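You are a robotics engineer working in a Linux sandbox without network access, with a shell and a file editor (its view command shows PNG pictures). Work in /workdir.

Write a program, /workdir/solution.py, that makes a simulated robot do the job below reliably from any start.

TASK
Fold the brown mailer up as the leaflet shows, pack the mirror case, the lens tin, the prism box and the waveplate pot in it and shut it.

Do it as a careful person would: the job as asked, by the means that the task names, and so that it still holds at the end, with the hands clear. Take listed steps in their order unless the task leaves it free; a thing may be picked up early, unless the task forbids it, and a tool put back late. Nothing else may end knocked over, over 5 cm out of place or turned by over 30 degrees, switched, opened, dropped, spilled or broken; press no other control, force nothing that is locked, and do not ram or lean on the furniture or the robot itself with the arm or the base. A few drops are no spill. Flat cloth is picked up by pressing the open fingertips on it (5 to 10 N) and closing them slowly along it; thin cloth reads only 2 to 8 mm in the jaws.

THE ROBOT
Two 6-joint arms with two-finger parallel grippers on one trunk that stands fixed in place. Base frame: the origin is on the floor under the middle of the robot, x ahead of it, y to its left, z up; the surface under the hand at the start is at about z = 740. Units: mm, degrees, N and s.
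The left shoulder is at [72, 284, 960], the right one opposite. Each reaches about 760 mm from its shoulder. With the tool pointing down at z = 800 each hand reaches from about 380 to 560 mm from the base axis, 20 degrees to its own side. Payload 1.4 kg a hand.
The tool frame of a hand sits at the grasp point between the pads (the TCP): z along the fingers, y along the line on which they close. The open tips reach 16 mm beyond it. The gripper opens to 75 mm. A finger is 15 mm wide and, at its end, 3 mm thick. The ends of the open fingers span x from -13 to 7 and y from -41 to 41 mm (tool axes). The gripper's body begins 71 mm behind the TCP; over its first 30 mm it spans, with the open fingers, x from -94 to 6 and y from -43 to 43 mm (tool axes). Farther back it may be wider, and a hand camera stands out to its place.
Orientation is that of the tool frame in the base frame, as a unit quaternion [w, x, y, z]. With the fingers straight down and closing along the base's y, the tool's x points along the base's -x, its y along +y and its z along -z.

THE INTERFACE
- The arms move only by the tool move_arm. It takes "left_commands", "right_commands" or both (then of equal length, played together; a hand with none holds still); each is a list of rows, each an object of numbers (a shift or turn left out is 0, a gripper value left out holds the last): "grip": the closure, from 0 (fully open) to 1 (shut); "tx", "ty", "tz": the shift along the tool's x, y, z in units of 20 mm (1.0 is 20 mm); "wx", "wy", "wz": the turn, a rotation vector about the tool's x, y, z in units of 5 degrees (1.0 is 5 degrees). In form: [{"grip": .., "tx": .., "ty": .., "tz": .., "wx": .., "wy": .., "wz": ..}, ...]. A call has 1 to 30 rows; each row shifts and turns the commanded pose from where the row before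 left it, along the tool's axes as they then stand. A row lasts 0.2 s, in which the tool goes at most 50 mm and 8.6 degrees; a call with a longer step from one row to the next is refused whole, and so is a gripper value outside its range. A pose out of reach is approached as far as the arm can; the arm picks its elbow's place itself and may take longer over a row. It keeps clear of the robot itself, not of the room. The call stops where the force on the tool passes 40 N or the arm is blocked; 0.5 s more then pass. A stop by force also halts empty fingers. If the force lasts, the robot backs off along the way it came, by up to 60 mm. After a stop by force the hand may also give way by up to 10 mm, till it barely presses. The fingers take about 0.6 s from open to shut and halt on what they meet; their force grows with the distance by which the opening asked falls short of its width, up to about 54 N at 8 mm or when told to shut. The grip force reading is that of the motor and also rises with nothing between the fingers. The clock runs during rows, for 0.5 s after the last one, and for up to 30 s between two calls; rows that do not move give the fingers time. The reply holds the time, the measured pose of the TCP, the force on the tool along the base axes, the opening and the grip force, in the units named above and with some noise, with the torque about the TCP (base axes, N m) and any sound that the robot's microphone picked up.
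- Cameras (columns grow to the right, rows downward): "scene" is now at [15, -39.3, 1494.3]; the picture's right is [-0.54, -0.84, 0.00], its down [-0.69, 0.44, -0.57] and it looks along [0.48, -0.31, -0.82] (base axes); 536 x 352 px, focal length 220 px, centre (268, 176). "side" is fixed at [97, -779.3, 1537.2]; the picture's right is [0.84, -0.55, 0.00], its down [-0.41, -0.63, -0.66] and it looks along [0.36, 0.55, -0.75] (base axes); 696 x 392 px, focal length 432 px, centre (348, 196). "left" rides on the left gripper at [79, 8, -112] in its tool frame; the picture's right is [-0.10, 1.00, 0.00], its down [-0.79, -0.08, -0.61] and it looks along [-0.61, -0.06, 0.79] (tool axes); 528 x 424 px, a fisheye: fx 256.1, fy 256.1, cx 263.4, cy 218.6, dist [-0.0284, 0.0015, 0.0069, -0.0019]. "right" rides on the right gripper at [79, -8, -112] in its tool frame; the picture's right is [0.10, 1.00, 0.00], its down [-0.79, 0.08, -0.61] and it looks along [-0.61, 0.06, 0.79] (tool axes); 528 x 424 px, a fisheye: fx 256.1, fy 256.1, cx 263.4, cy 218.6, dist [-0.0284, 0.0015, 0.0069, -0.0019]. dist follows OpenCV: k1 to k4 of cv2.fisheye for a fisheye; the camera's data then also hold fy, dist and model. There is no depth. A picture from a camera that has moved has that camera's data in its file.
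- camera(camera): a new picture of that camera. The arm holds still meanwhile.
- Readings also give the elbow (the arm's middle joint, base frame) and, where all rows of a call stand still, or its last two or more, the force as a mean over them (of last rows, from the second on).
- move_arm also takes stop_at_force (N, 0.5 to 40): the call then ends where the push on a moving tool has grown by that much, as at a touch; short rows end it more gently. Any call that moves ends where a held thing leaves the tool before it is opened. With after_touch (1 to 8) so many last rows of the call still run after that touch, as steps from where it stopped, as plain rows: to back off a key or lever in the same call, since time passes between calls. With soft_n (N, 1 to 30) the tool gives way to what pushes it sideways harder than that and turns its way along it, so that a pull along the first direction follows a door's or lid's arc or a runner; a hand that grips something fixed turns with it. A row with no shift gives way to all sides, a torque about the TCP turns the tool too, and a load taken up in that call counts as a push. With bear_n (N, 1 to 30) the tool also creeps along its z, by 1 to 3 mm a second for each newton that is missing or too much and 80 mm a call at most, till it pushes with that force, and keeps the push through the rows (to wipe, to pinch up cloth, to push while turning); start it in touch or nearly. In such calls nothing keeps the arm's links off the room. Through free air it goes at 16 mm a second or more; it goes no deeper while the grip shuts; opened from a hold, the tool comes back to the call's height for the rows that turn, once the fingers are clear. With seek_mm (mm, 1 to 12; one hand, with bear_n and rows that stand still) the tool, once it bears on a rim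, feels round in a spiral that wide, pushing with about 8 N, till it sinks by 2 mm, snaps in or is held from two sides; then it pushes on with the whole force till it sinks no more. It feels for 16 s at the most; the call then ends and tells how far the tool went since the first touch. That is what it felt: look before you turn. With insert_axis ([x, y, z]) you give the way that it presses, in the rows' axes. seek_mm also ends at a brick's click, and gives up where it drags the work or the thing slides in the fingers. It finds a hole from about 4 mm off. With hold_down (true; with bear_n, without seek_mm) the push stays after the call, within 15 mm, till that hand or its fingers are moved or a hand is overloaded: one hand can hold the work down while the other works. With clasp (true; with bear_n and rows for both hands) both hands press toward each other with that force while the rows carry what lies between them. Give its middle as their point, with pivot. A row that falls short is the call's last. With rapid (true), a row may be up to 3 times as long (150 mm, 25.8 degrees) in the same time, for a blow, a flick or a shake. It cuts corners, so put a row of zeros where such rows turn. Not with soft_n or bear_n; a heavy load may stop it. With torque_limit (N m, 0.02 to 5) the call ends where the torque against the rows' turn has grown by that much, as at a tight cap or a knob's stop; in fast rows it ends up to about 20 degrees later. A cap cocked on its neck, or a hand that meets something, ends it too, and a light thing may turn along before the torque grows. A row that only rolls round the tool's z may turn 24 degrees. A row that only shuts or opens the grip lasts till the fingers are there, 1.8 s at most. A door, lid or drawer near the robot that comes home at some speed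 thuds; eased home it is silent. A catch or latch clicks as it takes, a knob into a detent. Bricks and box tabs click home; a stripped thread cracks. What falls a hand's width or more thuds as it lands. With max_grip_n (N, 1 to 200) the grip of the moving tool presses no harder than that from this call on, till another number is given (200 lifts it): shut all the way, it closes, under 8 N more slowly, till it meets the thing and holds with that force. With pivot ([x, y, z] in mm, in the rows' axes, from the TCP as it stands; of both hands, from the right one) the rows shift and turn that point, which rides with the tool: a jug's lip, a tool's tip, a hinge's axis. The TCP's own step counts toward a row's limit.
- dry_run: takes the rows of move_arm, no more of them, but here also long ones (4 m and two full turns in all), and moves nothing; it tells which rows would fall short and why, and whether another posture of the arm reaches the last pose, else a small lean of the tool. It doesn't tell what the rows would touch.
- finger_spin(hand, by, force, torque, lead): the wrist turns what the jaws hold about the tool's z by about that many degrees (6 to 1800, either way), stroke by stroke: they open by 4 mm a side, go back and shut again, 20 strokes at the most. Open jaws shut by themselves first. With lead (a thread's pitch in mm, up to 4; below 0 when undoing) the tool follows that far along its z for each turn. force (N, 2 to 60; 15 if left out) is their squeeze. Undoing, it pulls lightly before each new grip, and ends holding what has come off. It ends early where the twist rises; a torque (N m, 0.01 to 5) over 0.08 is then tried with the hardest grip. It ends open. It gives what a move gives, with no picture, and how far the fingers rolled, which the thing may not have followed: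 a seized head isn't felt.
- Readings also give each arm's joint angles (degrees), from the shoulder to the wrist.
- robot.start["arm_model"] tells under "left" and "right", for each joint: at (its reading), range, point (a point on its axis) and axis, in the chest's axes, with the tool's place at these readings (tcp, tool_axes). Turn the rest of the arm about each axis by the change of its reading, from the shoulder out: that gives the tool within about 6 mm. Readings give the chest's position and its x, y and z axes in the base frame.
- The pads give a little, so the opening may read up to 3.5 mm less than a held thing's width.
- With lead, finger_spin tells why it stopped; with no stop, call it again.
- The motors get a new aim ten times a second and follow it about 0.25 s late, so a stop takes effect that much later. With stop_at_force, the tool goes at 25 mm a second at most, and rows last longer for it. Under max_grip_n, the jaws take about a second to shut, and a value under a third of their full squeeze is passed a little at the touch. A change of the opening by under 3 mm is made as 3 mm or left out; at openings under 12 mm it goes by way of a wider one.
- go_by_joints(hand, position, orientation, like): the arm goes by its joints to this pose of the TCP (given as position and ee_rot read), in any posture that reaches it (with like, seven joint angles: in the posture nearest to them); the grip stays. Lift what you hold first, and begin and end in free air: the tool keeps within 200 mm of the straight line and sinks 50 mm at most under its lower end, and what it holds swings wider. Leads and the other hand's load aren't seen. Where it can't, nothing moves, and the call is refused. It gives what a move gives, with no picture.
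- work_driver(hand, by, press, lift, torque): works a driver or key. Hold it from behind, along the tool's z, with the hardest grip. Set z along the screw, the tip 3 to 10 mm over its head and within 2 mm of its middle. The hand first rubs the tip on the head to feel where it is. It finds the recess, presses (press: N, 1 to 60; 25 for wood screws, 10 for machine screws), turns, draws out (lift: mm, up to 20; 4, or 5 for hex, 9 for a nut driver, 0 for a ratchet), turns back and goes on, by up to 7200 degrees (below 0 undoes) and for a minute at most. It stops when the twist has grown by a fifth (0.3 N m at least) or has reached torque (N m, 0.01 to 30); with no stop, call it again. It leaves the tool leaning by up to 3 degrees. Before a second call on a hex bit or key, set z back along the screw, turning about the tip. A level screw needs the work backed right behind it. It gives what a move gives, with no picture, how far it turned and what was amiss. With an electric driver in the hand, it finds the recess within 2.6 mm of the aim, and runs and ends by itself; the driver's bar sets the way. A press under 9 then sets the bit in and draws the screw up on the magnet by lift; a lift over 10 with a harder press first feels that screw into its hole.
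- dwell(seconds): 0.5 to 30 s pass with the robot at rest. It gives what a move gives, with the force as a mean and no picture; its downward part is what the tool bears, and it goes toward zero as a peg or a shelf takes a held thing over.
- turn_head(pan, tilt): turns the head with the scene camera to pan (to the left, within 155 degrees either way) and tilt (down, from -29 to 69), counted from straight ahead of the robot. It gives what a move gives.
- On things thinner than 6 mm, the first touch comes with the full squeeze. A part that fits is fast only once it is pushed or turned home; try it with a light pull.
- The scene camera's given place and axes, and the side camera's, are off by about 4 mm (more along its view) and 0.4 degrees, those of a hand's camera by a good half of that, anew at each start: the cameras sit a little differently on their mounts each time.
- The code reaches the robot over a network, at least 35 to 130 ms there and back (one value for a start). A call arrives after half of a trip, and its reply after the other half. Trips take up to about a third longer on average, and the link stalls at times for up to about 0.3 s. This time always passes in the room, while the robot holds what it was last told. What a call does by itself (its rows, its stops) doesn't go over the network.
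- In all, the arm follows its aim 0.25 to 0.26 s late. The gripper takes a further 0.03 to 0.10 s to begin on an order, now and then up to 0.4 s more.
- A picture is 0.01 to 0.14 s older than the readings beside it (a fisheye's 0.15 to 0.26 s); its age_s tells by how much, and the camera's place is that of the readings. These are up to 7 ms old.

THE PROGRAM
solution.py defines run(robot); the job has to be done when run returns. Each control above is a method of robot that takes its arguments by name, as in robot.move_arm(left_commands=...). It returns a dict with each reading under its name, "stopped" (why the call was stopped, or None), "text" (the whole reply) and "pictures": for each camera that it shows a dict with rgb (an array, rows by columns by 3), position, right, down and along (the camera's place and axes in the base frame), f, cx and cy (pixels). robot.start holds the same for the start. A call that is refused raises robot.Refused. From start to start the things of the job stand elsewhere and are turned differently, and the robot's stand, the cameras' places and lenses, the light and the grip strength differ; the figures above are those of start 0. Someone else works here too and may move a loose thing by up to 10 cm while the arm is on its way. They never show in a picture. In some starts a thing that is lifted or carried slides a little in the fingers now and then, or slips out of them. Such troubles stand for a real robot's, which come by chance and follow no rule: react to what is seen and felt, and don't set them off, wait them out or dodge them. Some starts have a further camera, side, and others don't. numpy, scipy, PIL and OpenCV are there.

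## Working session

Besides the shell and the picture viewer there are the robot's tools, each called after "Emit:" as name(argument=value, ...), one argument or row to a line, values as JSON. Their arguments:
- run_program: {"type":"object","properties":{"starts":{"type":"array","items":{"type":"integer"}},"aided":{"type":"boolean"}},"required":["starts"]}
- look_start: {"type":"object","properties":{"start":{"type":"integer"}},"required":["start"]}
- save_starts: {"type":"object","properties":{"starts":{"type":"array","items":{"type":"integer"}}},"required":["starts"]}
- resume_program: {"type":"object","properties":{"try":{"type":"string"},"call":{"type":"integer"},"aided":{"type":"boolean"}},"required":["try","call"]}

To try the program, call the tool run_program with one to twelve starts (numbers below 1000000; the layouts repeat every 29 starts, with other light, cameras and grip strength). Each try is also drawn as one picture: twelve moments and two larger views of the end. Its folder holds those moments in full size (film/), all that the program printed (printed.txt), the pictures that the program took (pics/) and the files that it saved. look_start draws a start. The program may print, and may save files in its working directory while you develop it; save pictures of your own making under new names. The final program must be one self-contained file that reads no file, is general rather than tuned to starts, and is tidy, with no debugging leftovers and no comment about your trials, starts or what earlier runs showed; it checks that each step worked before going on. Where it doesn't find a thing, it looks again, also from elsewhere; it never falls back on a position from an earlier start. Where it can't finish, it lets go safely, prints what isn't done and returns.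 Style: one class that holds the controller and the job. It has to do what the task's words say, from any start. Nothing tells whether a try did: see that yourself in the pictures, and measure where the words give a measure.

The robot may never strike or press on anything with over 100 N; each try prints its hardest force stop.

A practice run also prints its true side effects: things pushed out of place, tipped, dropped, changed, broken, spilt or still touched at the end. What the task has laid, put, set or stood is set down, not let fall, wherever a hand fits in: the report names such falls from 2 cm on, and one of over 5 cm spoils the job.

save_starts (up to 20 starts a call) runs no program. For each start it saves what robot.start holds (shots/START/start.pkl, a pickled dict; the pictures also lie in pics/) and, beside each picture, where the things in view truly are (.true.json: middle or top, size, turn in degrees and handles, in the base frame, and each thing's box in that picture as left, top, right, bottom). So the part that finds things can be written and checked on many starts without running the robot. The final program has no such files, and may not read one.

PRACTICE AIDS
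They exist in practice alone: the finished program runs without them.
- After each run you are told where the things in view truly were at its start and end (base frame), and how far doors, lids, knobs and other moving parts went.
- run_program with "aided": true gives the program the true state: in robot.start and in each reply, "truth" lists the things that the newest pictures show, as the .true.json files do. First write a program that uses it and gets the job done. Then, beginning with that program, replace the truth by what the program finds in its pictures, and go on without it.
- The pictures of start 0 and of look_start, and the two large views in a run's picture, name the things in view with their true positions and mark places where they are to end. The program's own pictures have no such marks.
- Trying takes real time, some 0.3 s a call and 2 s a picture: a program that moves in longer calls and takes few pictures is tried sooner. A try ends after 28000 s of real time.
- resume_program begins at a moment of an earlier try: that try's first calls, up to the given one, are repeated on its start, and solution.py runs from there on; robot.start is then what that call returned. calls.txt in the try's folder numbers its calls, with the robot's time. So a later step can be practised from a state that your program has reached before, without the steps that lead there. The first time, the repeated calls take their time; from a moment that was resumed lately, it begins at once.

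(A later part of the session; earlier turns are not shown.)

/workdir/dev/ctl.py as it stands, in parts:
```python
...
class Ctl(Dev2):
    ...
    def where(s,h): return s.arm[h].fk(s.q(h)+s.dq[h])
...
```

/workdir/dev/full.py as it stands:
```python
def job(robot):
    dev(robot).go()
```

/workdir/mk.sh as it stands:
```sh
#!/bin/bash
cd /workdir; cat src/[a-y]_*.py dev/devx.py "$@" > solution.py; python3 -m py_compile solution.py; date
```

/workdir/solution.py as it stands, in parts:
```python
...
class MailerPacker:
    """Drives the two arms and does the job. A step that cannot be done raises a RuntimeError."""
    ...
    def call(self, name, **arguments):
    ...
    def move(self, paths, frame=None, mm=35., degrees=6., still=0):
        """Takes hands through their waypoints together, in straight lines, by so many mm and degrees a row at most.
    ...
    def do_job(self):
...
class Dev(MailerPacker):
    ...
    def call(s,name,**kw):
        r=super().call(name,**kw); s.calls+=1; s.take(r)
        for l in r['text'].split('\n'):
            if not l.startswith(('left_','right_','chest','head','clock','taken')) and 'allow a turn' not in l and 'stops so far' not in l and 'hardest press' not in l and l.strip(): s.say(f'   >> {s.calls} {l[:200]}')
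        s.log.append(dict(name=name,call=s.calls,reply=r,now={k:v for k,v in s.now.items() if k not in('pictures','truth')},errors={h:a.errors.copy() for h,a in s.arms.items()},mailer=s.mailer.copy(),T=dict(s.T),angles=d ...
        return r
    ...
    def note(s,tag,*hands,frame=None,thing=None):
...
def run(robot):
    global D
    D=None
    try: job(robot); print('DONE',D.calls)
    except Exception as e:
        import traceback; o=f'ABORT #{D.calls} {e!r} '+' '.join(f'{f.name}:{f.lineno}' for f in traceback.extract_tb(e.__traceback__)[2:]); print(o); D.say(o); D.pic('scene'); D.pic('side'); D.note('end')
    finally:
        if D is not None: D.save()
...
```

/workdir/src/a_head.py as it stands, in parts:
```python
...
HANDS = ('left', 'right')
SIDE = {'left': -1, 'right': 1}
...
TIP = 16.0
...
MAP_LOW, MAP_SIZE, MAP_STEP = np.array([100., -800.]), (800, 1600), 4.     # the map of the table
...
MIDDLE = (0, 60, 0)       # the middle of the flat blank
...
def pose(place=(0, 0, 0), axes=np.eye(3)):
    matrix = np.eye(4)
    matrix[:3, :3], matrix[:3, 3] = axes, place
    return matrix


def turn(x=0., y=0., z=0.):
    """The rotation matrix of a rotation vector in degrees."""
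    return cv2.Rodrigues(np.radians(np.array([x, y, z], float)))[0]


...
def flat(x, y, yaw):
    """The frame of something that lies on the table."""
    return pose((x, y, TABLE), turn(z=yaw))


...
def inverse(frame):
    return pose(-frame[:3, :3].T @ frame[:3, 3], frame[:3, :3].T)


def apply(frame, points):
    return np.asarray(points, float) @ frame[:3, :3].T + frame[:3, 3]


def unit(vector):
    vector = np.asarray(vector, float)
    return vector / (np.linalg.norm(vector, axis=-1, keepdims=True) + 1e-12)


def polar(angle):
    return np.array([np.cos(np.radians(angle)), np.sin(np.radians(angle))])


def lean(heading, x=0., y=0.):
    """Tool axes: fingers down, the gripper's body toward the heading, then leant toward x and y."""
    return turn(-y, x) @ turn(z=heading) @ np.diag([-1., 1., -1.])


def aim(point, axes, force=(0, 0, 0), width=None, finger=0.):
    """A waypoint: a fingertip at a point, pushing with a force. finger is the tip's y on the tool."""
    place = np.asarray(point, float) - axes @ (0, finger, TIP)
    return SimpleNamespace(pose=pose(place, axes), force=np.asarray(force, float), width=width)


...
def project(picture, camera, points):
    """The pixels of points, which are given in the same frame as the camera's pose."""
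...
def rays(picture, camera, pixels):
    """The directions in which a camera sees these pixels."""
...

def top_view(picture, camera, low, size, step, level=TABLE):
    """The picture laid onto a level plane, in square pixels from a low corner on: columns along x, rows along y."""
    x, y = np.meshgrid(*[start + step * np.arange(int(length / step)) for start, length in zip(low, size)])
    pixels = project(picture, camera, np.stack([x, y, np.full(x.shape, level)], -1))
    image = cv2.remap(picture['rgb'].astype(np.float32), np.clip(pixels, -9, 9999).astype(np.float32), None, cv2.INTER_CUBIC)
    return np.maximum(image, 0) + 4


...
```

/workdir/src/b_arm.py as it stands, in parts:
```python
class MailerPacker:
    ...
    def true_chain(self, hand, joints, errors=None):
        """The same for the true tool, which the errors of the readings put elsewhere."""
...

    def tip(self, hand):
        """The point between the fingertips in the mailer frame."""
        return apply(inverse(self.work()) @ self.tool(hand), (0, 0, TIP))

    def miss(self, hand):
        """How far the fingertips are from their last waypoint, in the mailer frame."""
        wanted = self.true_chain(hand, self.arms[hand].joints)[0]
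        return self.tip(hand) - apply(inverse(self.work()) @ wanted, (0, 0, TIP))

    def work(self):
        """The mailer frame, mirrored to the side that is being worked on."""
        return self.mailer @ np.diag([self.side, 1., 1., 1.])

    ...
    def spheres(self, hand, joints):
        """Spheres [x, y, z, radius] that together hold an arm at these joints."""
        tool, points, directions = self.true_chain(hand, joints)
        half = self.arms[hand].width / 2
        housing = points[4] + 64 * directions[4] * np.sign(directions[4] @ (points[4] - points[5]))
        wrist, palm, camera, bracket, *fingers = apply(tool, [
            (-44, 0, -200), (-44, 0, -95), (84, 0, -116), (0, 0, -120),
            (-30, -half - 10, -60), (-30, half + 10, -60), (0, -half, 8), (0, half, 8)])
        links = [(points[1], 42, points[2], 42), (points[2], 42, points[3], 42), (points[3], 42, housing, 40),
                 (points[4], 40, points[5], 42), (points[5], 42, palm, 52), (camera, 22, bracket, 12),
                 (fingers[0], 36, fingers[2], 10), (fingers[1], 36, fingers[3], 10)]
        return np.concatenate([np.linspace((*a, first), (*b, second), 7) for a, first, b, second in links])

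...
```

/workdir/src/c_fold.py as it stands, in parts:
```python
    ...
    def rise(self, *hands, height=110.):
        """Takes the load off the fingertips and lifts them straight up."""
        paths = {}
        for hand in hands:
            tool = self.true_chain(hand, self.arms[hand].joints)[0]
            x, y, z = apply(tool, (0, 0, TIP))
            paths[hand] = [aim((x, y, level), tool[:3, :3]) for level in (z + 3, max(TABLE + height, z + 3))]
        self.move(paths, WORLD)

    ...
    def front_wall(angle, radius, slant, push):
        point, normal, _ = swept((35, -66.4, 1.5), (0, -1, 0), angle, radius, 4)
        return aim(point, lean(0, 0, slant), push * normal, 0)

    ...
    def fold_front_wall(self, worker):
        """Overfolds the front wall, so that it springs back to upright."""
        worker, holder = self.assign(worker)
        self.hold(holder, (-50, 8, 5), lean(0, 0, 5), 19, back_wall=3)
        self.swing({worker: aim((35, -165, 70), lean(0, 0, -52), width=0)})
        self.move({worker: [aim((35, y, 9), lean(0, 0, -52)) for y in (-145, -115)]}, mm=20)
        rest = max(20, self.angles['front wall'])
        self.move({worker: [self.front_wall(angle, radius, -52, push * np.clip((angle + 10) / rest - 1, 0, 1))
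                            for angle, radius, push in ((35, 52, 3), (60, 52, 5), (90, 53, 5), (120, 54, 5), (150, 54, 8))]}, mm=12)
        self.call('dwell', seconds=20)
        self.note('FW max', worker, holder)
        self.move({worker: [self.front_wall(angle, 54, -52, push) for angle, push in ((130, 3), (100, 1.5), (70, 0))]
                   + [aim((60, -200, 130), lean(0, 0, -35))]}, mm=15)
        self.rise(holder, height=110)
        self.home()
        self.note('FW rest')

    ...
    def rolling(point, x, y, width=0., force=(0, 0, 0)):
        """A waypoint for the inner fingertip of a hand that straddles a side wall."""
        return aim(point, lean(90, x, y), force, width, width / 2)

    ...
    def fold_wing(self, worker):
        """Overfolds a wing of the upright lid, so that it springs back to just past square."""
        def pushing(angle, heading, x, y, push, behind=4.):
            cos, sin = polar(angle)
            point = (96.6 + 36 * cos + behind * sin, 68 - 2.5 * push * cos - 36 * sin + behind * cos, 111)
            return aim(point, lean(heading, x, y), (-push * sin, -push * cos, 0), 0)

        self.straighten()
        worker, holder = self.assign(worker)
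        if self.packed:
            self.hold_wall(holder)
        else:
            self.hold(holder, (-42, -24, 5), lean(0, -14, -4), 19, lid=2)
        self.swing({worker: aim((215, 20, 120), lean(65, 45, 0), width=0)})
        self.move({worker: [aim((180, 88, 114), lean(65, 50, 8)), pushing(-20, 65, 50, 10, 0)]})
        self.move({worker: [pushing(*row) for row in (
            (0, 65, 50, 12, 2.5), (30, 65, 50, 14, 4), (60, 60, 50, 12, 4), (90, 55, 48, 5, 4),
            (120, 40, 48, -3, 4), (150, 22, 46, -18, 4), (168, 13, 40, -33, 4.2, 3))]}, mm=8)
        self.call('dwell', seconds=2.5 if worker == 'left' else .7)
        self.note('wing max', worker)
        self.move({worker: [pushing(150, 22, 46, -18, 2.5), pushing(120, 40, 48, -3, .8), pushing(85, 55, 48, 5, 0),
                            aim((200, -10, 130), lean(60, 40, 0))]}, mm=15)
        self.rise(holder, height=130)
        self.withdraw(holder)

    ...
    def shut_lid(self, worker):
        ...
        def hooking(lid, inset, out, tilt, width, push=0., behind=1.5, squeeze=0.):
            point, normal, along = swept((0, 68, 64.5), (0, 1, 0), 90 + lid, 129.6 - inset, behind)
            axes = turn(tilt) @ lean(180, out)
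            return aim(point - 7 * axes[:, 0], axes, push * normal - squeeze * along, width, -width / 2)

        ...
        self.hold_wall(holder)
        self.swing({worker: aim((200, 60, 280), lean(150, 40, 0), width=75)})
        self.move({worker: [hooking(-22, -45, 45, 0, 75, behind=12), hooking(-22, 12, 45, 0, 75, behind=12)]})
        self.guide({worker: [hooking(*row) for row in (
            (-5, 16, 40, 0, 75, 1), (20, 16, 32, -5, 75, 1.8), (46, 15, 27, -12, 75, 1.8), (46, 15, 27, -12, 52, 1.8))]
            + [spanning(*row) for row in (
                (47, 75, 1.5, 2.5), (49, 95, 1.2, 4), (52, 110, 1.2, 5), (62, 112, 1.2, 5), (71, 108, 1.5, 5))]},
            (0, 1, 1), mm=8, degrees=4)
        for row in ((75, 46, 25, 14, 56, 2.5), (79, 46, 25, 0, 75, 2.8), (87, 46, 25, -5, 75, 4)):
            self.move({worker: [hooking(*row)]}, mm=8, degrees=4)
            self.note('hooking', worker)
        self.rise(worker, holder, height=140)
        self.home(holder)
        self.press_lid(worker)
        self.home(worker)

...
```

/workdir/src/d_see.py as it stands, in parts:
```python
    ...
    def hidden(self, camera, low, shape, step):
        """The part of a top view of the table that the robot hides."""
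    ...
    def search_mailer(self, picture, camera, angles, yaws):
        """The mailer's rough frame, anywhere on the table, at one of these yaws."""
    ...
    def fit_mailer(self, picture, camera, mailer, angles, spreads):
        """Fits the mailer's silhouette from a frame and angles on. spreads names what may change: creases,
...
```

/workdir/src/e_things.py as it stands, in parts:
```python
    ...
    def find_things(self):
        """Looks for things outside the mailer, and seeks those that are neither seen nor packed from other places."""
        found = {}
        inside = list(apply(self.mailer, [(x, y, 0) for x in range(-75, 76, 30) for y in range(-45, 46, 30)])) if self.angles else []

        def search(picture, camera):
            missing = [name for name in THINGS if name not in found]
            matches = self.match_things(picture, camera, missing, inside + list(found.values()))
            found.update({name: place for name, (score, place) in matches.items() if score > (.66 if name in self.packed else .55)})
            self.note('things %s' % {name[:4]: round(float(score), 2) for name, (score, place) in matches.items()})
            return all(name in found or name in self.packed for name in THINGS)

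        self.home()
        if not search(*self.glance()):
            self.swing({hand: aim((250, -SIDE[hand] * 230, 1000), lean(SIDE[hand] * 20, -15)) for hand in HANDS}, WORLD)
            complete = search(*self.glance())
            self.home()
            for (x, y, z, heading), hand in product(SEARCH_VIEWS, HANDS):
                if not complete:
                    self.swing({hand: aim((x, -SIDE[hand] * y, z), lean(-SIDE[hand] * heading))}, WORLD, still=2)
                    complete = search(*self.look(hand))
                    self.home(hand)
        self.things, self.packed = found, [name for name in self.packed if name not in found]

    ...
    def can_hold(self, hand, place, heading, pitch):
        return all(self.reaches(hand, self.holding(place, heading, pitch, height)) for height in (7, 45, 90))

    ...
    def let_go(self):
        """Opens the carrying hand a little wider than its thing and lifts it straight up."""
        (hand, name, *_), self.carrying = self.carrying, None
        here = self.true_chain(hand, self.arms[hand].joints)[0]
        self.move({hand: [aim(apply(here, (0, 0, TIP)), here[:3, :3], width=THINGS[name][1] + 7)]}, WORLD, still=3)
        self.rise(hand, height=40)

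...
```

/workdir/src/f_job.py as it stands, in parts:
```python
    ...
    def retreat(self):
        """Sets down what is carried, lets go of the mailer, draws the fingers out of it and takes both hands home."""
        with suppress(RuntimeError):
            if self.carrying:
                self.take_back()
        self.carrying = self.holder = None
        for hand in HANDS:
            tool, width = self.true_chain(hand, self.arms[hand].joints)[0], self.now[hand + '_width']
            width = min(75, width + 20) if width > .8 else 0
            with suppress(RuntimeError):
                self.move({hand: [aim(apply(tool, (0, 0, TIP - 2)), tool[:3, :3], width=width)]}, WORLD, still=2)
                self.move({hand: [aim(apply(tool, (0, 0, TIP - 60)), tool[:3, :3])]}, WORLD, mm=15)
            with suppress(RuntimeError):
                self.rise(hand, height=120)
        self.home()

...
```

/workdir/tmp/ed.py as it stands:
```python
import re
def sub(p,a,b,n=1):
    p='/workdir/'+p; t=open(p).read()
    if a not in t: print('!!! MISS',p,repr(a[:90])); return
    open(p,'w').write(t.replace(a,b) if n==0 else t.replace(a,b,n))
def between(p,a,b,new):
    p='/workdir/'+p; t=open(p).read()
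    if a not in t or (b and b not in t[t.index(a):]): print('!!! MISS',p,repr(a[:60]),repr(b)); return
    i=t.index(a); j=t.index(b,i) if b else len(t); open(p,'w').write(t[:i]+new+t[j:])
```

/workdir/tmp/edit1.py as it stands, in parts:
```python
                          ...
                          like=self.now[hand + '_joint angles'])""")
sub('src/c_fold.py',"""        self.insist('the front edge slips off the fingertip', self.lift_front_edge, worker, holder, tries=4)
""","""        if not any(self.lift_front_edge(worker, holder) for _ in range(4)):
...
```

```bash
cd /workdir && cat > tmp/e1.py <<'E'
exec(open('/workdir/tmp/ed.py').read())
sub('src/c_fold.py',"""(168, 13, 40, -33, 4.2, 3))]}, mm=8)
        self.call('dwell', seconds=2.5 if worker == 'left' else .7)
""","""(168, 13, 40, -33, 4.2, 3))]}, mm=8, still=5)
""")
sub('src/c_fold.py','''        for row in ((75, 46, 25, 14, 56, 2.5), (79, 46, 25, 0, 75, 2.8), (87, 46, 25, -5, 75, 4)):
            self.move({worker: [hooking(*row)]}, mm=8, degrees=4)
            self.note('hooking', worker)
''','''        for row in ((75, 46, 25, 14, 56, 2.5), (79, 46, 25, 0, 75, 2.8), (87, 46, 25, -5, 75, 4)):
            self.move({worker: [hooking(*row)]}, mm=8, degrees=4)
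            self.note('hooking', worker)
''')
E
python3 tmp/e1.py
cat > build.py <<'E'
"""Builds the final solution.py from src/, without the development hooks."""
import ast, glob, sys
text = ''.join(open(f).read() for f in sorted(glob.glob('/workdir/src/[a-y]_*.py')))
drop = set()
for node in ast.walk(ast.parse(text)):
    if isinstance(node, ast.Expr) and isinstance(node.value, ast.Call) and isinstance(node.value.func, ast.Attribute) \
            and node.value.func.attr in ('note', 'remark', 'report'):
        drop |= set(range(node.lineno, node.end_lineno + 1))
lines = [line for number, line in enumerate(text.split('\n'), 1) if number not in drop]
text = '\n'.join(lines).rstrip() + '\n\n\ndef run(robot):\n    MailerPacker(robot).do_job()\n'
compile(text, 'solution.py', 'exec')
open(sys.argv[1] if sys.argv[1:] else '/workdir/solution.py', 'w').write(text)
print(len(text.split('\n')), 'lines, longest', max(map(len, text.split('\n'))))
E
python3 build.py tmp/final.py; python3 -m pyflakes tmp/final.py; python3 - <<'E'
import ast,re
t=open('/workdir/tmp/final.py').read()
tree=ast.parse(t)
names=[n.name for n in ast.walk(tree) if isinstance(n,ast.FunctionDef)]+[x.id for n in tree.body if isinstance(n,ast.Assign) for tg in n.targets for x in ast.walk(tg) if isinstance(x,ast.Name)]
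print('unused',[n for n in set(names) if len(re.findall(r'\b'+n+r'\b',t))<2])
attrs=set(re.findall(r'self\.(\w+)',t)); print([a for a in attrs if len(re.findall(r'\.'+a+r'\b',t))<2 and a not in names])
for f in ast.walk(tree):
    if isinstance(f,ast.FunctionDef):
        st={n.id for n in ast.walk(f) if isinstance(n,ast.Name) and isinstance(n.ctx,ast.Store)}|{a.arg for a in f.args.args}
        ld={n.id for n in ast.walk(f) if isinstance(n,ast.Name) and isinstance(n.ctx,ast.Load)}
        u=st-ld-{'_','self'}
        if u: print(f.name,u)
print(sum(len(l)>120 for l in t.split('\n')),'lines >120')
E
```

```text
1795 lines, longest 137
unused ['on_level', '__init__', 'run']
[]
spheres {'wrist'}
33 lines >120
python3.13: No module named pyflakes
```

```bash
cd /workdir && grep -n "rays(\|on_level" src/*.py tmp/*.py dev/devx.py | cut -c1-120; awk 'length>120 && !/self\.(note|remark)\(/ {print FILENAME":"FNR": "$0}' src/*.py
```

```text
src/a_head.py:203:def rays(picture, camera, pixels):
src/a_head.py:216:def on_level(picture, camera, pixels, height):
src/a_head.py:218:    directions = rays(picture, camera, pixels)
tmp/final.py:203:def rays(picture, camera, pixels):
tmp/final.py:216:def on_level(picture, camera, pixels, height):
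tmp/final.py:218:    directions = rays(picture, camera, pixels)
tmp/p.py:9:    P=apply(M,np.stack(np.broadcast_arrays(X[:,None],Y[None],0.),-1)); im=cv2.remap(p['rgb'].astype(np.float3
src/a_head.py:60: # The lies [x, y, yaw] at which the mailer is worked on: sideways, by the hand at its front, and with the lid at the back.
src/a_head.py:64: FIRST_VIEWS = [(310, 150, 884, 0, 10, 0), (330, 100, 834, -75, 0, 0), (310, 120, 810, -20, -15, 0), (400, 120, 840, -30, 0, 25)]
src/a_head.py:65: SECOND_VIEWS = [(330, 60, 830, -75, 0, 0), (370, 170, 820, -15, -5, 40), (400, 20, 860, -90, 0, 25), (300, 40, 830, 0, -15, 0)]
src/a_head.py:226:     image = cv2.remap(picture['rgb'].astype(np.float32), np.clip(pixels, -9, 9999).astype(np.float32), None, cv2.INTER_CUBIC)
src/b_arm.py:160:             routes[hand] = route = [SimpleNamespace(pose=self.true_chain(hand, arm.joints)[0], force=arm.force, width=arm.width)]
src/b_arm.py:293:                 self.move({hand: [SimpleNamespace(pose=pose(offsets[hand]) @ point.pose, force=point.force, width=point.width)]
src/c_fold.py:100:         """Presses a pad against the flat blank's front edge and lifts all up to the back wall. Tells whether it held."""
src/c_fold.py:140:         self.move({worker: [aim((35, y, z), lean(0, 0, -52), width=0) for y, z in ((-160, 35), (-145, 7), (-114, 7))]}, mm=12)
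src/c_fold.py:145:         self.move({worker: [self.front_wall(*row) for row in ((30, 50, -55, 3), (50, 50, -53, 4.5), (70, 52, -50, 5))]}, mm=10)
src/c_fold.py:149:         self.move({worker: [self.front_wall(50, 52, -52, 1.5), self.front_wall(25, 55, -55, 0), self.front_wall(20, 95, -55, 0)]},
src/c_fold.py:187:                             for angle, radius, push in ((35, 52, 3), (60, 52, 5), (90, 53, 5), (120, 54, 5), (150, 54, 8))]}, mm=12)
src/c_fold.py:271:             return self.rolling(point, slant, -20, (110 + margin - point[0]) / polar(slant)[0], (0, 0, push * normal[2]))
src/c_fold.py:291:         # The fingers have to slide down the outer wall while they take the inner one along, so the squeeze must be mild.
src/c_fold.py:359:         self.move({worker: [gripping(-.41 * tuck, tuck, 0, pull=3) for tuck in (15, 40, 65, 90, 110)]}, mm=10, degrees=4,
src/d_see.py:78:         spread = np.r_[np.full(3, spreads.get('place', 0.)), np.multiply((4, 4, 6, .4, .4, .4), spreads.get('camera', 0.)),
src/d_see.py:80:         nudges = np.r_[1, 1, .4, 1, 1, 3, .08, .08, .3, [.4 if name in ('back wall', 'lid') else 1.5 for name in measured], 0]
src/d_see.py:108:             stride[free] = np.linalg.solve(weighted @ slopes.T + np.diag(prior), weighted @ miss.ravel() - prior * values[free])
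src/d_see.py:130:                 fits += [self.fit_mailer(picture, camera, self.search_mailer(picture, camera, angles, yaws), angles, spreads)
src/e_things.py:45:         inside = list(apply(self.mailer, [(x, y, 0) for x in range(-75, 76, 30) for y in range(-45, 46, 30)])) if self.angles else []
src/e_things.py:50:             found.update({name: place for name, (score, place) in matches.items() if score > (.66 if name in self.packed else .55)})
src/e_things.py:80:             low_parts = [(place[:2] + along * ahead + side * (width / 2 + 14) * across, 7) for along in (-10, 0, 10) for side in (-1, 1)]
src/e_things.py:83:             if (all(cv2.pointPolygonTest(other, spot.tolist(), True) < -room for other in others for spot, room in low_parts)
src/e_things.py:167:         rough = cv2.morphologyEx(rough, cv2.MORPH_OPEN, np.ones((2, 2), np.uint8)) | self.hidden(camera, MAP_LOW, light.shape, MAP_STEP)
src/e_things.py:185:         """The nearest bare place in reach at this pitch from which a thing can be taken again at other pitches, or None."""
src/e_things.py:190:         costs = np.hypot(*(spots - self.things[name][:2]).T) + 3 * np.maximum(np.abs(distances - 385 - pitch / 2) - 50, 0)
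src/e_things.py:238:         self.move({hand: [aim((x, -25, 100), lean(90, 0, -pitch)) for x in (self.tip(hand)[0], SIDE[hand] * 190)]}, mm=30)
src/e_things.py:284:             score, place = self.match_thing(picture, camera, name, self.mailer[:2, 3], 85, 1.5, found.values(), inside=True)
src/f_job.py:45:             merit = np.where(clear & (apart > 250), np.minimum(apart, 330) - .5 * (strain['left'][:, None] + strain['right']), -np.inf)
src/f_job.py:48:                 return {hand: tracks[:, spot] for hand, spot in zip(HANDS, pair)}, flat(*lies[-1]) @ pose(np.negative(MIDDLE))
src/f_job.py:55:             return aim(point + (0, 0, height), turn(z=bearing) @ lean(0, -np.clip((distance - 380) / 5, 0, 30)), force, 0)
src/f_job.py:59:                         for point, along in zip(track, unit(np.gradient(track, axis=0)))] for hand, track in tracks.items()}
src/f_job.py:118:         self.locate(*[creases(back_wall=angle, left_back_ear=-angle / 9, right_back_ear=-angle / 9) for angle in (86, 50, 8)],
src/f_job.py:123:         self.locate(*[creases(front_wall=angle, left_front_ear=-angle / 9, right_front_ear=-angle / 9) for angle in (87, 55, 20)],
```

```bash
cd /workdir && cat > tmp/e1.py <<'E'
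exec(open('/workdir/tmp/ed.py').read())
A,B,C,D,T,F=['src/'+n+'.py' for n in ('a_head','b_arm','c_fold','d_see','e_things','f_job')]
between(A,"def rays(","def top_view(","")
sub(A,"# The lies [x, y, yaw] at which the mailer is worked on: sideways, by the hand at its front, and with the lid at the back.",
"# The lies [x, y, yaw] at which the mailer is worked on: sideways, by the hand at its front, and with the lid away.")
sub(A,"(310, 120, 810, -20, -15, 0), (400","(310, 120, 810, -20, -15, 0),\n               (400")
sub(A,"(400, 20, 860, -90, 0, 25), (300","(400, 20, 860, -90, 0, 25),\n                (300")
sub(A,"""    pixels = project(picture, camera, np.stack([x, y, np.full(x.shape, level)], -1))
    image = cv2.remap(picture['rgb'].astype(np.float32), np.clip(pixels, -9, 9999).astype(np.float32), None, cv2.INTER_CUBIC)
""","""    pixels = np.clip(project(picture, camera, np.stack([x, y, np.full(x.shape, level)], -1)), -9, 9999)
    image = cv2.remap(picture['rgb'].astype(np.float32), pixels.astype(np.float32), None, cv2.INTER_CUBIC)
""")
sub(B,"""            routes[hand] = route = [SimpleNamespace(pose=self.true_chain(hand, arm.joints)[0], force=arm.force, width=arm.width)]
""","""            routes[hand] = route = [SimpleNamespace(pose=self.aimed(hand), force=arm.force, width=arm.width)]
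""")
sub(B,'''    def tip(self, hand):
''','''    def aimed(self, hand):
        """The pose of the tool at its last waypoint, in the base frame."""
        return self.true_chain(hand, self.arms[hand].joints)[0]

    def tip(self, hand):
''')
sub(B,"""        wanted = self.true_chain(hand, self.arms[hand].joints)[0]
        return self.tip(hand) - apply(inverse(self.work()) @ wanted, (0, 0, TIP))
""","""        return self.tip(hand) - apply(inverse(self.work()) @ self.aimed(hand), (0, 0, TIP))
""")
sub(C,"tool = self.true_chain(hand, self.arms[hand].joints)[0]","tool = self.aimed(hand)")
sub(T,"here = self.true_chain(hand, self.arms[hand].joints)[0]","here = self.aimed(hand)")
sub(F,"self.true_chain(hand, self.arms[hand].joints)[0], self.now","self.aimed(hand), self.now")
sub(B,"""                self.move({hand: [SimpleNamespace(pose=pose(offsets[hand]) @ point.pose, force=point.force, width=point.width)]
                           for hand, point in zip(paths, points)}, frame, **pace)
""","""                self.move({hand: [SimpleNamespace(**{**vars(point), 'pose': pose(offsets[hand]) @ point.pose})]
                           for hand, point in zip(paths, points)}, frame, **pace)
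""")
sub(B,"""        wrist, palm, camera, bracket, *fingers = apply(tool, [
            (-44, 0, -200), (-44, 0, -95),""","""        palm, camera, bracket, *fingers = apply(tool, [
            (-44, 0, -95),""")
sub(C,'"""Presses a pad against the flat blank\'s front edge and lifts all up to the back wall. Tells whether it held."""','"""Presses a pad against the blank\'s front edge and lifts all up to the back wall. Tells whether it held."""')
sub(C,"lean(0, 0, -52), width=0) for y, z in ((-160, 35), (-145, 7), (-114, 7))]}, mm=12)","lean(0, 0, -52), width=0)\n                            for y, z in ((-160, 35), (-145, 7), (-114, 7))]}, mm=12)")
sub(C,"[self.front_wall(*row) for row in ((30, 50, -55, 3),","[self.front_wall(*row) for row in (\n            (30, 50, -55, 3),")
sub(C,"""[self.front_wall(50, 52, -52, 1.5), self.front_wall(25, 55, -55, 0), self.front_wall(20, 95, -55, 0)]},
                  mm=15)""","""[self.front_wall(*row) for row in (
            (50, 52, -52, 1.5), (25, 55, -55, 0), (20, 95, -55, 0))]}, mm=15)""")
sub(C,"""        self.move({worker: [self.front_wall(angle, radius, -52, push * np.clip((angle + 10) / rest - 1, 0, 1))
                            for angle, radius, push in ((35, 52, 3), (60, 52, 5), (90, 53, 5), (120, 54, 5), (150, 54, 8))]}, mm=12)
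""","""        rows = (35, 52, 3), (60, 52, 5), (90, 53, 5), (120, 54, 5), (150, 54, 8)
        self.move({worker: [self.front_wall(angle, radius, -52, push * np.clip((angle + 10) / rest - 1, 0, 1))
                            for angle, radius, push in rows]}, mm=12)
""")
sub(C,"""            return self.rolling(point, slant, -20, (110 + margin - point[0]) / polar(slant)[0], (0, 0, push * normal[2]))
""","""            width = (110 + margin - point[0]) / polar(slant)[0]
            return self.rolling(point, slant, -20, width, (0, 0, push * normal[2]))
""")
sub(C,"# The fingers have to slide down the outer wall while they take the inner one along, so the squeeze must be mild.","# The squeeze is mild, as the fingers have to slide down the outer wall while they take the inner one along.")
sub(C,"for tuck in (15, 40, 65, 90, 110)]}, mm=10, degrees=4,\n                  still=3)","for tuck in (15, 40, 65, 90, 110)]},\n                  mm=10, degrees=4, still=3)")
sub(D,"""        spread = np.r_[np.full(3, spreads.get('place', 0.)), np.multiply((4, 4, 6, .4, .4, .4), spreads.get('camera', 0.)),
                       [spreads[name] for name in measured], 1]
        nudges = np.r_[1, 1, .4, 1, 1, 3, .08, .08, .3, [.4 if name in ('back wall', 'lid') else 1.5 for name in measured], 0]
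""","""        spread = np.r_[np.full(3, spreads.get('place', 0.)), spreads.get('camera', 0.) * np.r_[4, 4, 6, .4, .4, .4],
                       [spreads[name] for name in measured], 1]
        nudges = np.r_[1, 1, .4, 1, 1, 3, .08, .08, .3,
                       [.4 if name in ('back wall', 'lid') else 1.5 for name in measured], 0]
""")
sub(D,"np.diag(prior), weighted @ miss.ravel() - prior * values[free])","np.diag(prior),\n                                           weighted @ miss.ravel() - prior * values[free])")
sub(D,"""                fits += [self.fit_mailer(picture, camera, self.search_mailer(picture, camera, angles, yaws), angles, spreads)
                         for angles in guesses]
""","""                for angles in guesses:
                    rough = self.search_mailer(picture, camera, angles, yaws)
                    fits.append(self.fit_mailer(picture, camera, rough, angles, spreads))
""")
sub(T,"""        found = {}
        inside = list(apply(self.mailer, [(x, y, 0) for x in range(-75, 76, 30) for y in range(-45, 46, 30)])) if self.angles else []
""","""        found, floor = {}, [(x, y, 0) for x in range(-75, 76, 30) for y in range(-45, 46, 30)]
        inside = list(apply(self.mailer, floor)) if self.angles else []
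""")
sub(T,"matches.items() if score > (.66","matches.items()\n                          if score > (.66")
sub(T,"across, 7) for along in (-10, 0, 10)","across, 7)\n                         for along in (-10, 0, 10)")
sub(T,"""            if (all(cv2.pointPolygonTest(other, spot.tolist(), True) < -room for other in others for spot, room in low_parts)
                    and self.can_hold(hand, place, heading, pitch)):
""","""            clear = all(cv2.pointPolygonTest(other, spot.tolist(), True) < -room
                        for other in others for spot, room in low_parts)
            if clear and self.can_hold(hand, place, heading, pitch):
""")
sub(T,"np.ones((2, 2), np.uint8)) | self.hidden(camera, MAP_LOW, light.shape, MAP_STEP)","np.ones((2, 2), np.uint8))\n        rough |= self.hidden(camera, MAP_LOW, light.shape, MAP_STEP)")
sub(T,'"""The nearest bare place in reach at this pitch from which a thing can be taken again at other pitches, or None."""','"""The nearest bare place in reach at this pitch where a thing can be taken again at other pitches, or None."""')
sub(T,"""        costs = np.hypot(*(spots - self.things[name][:2]).T) + 3 * np.maximum(np.abs(distances - 385 - pitch / 2) - 50, 0)
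""","""        strain = np.maximum(np.abs(distances - 385 - pitch / 2) - 50, 0)
        costs = np.hypot(*(spots - self.things[name][:2]).T) + 3 * strain
""")
sub(T,"lean(90, 0, -pitch)) for x in (self.tip(hand)[0], SIDE[hand] * 190)]}, mm=30)","lean(90, 0, -pitch))\n                          for x in (self.tip(hand)[0], SIDE[hand] * 190)]}, mm=30)")
sub(T,"self.mailer[:2, 3], 85, 1.5, found.values(), inside=True)","self.mailer[:2, 3], 85, 1.5, found.values(),\n                                            inside=True)")
sub(F,"""            merit = np.where(clear & (apart > 250), np.minimum(apart, 330) - .5 * (strain['left'][:, None] + strain['right']), -np.inf)
""","""            merit = np.minimum(apart, 330) - .5 * (strain['left'][:, None] + strain['right'])
            merit[~clear | (apart <= 250)] = -np.inf
""")
sub(F,"""                return {hand: tracks[:, spot] for hand, spot in zip(HANDS, pair)}, flat(*lies[-1]) @ pose(np.negative(MIDDLE))
""","""                frame = flat(*lies[-1]) @ pose(np.negative(MIDDLE))
                return {hand: tracks[:, spot] for hand, spot in zip(HANDS, pair)}, frame
""")
sub(F,"""            return aim(point + (0, 0, height), turn(z=bearing) @ lean(0, -np.clip((distance - 380) / 5, 0, 30)), force, 0)
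""","""            pitch = np.clip((distance - 380) / 5, 0, 30)
            return aim(point + (0, 0, height), turn(z=bearing) @ lean(0, -pitch), force, 0)
""")
sub(F,"unit(np.gradient(track, axis=0)))] for hand","unit(np.gradient(track, axis=0)))]\n                 for hand")
sub(F,"""right_back_ear=-angle / 9) for angle in (86, 50, 8)],
                    front_wall""","""right_back_ear=-angle / 9)
                      for angle in (86, 50, 8)], front_wall""")
sub(F,"""right_front_ear=-angle / 9) for angle in (87, 55, 20)],
                    front_wall""","""right_front_ear=-angle / 9)
                      for angle in (87, 55, 20)], front_wall""")
E
python3 tmp/e1.py; python3 build.py tmp/final.py; awk 'length>120 {print FNR": "$0}' tmp/final.py; ./mk.sh dev/full.py; python3 tmp/dry.py 2>&1 | tail
```

```text
1799 lines, longest 120
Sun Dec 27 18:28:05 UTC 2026
    170 hold swing left risk 1.0 ends [101.   4.]
left time 5 236
    170 hold swing left risk 0.9 ends [105.   4.]
right time 6 236
   ('shut_lid', 1107, 'left', 4) [0.0, 81.0, 81.0] self.swing({worker: aim((200, 60, 280), lean(150, 40, 0), width=75)})
```

```bash
cd /workdir && cp -r src old/src_076 && python3 build.py && grep -n "open(\|pickle\|truth\|note(" solution.py
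```

```text
1799 lines, longest 120
```

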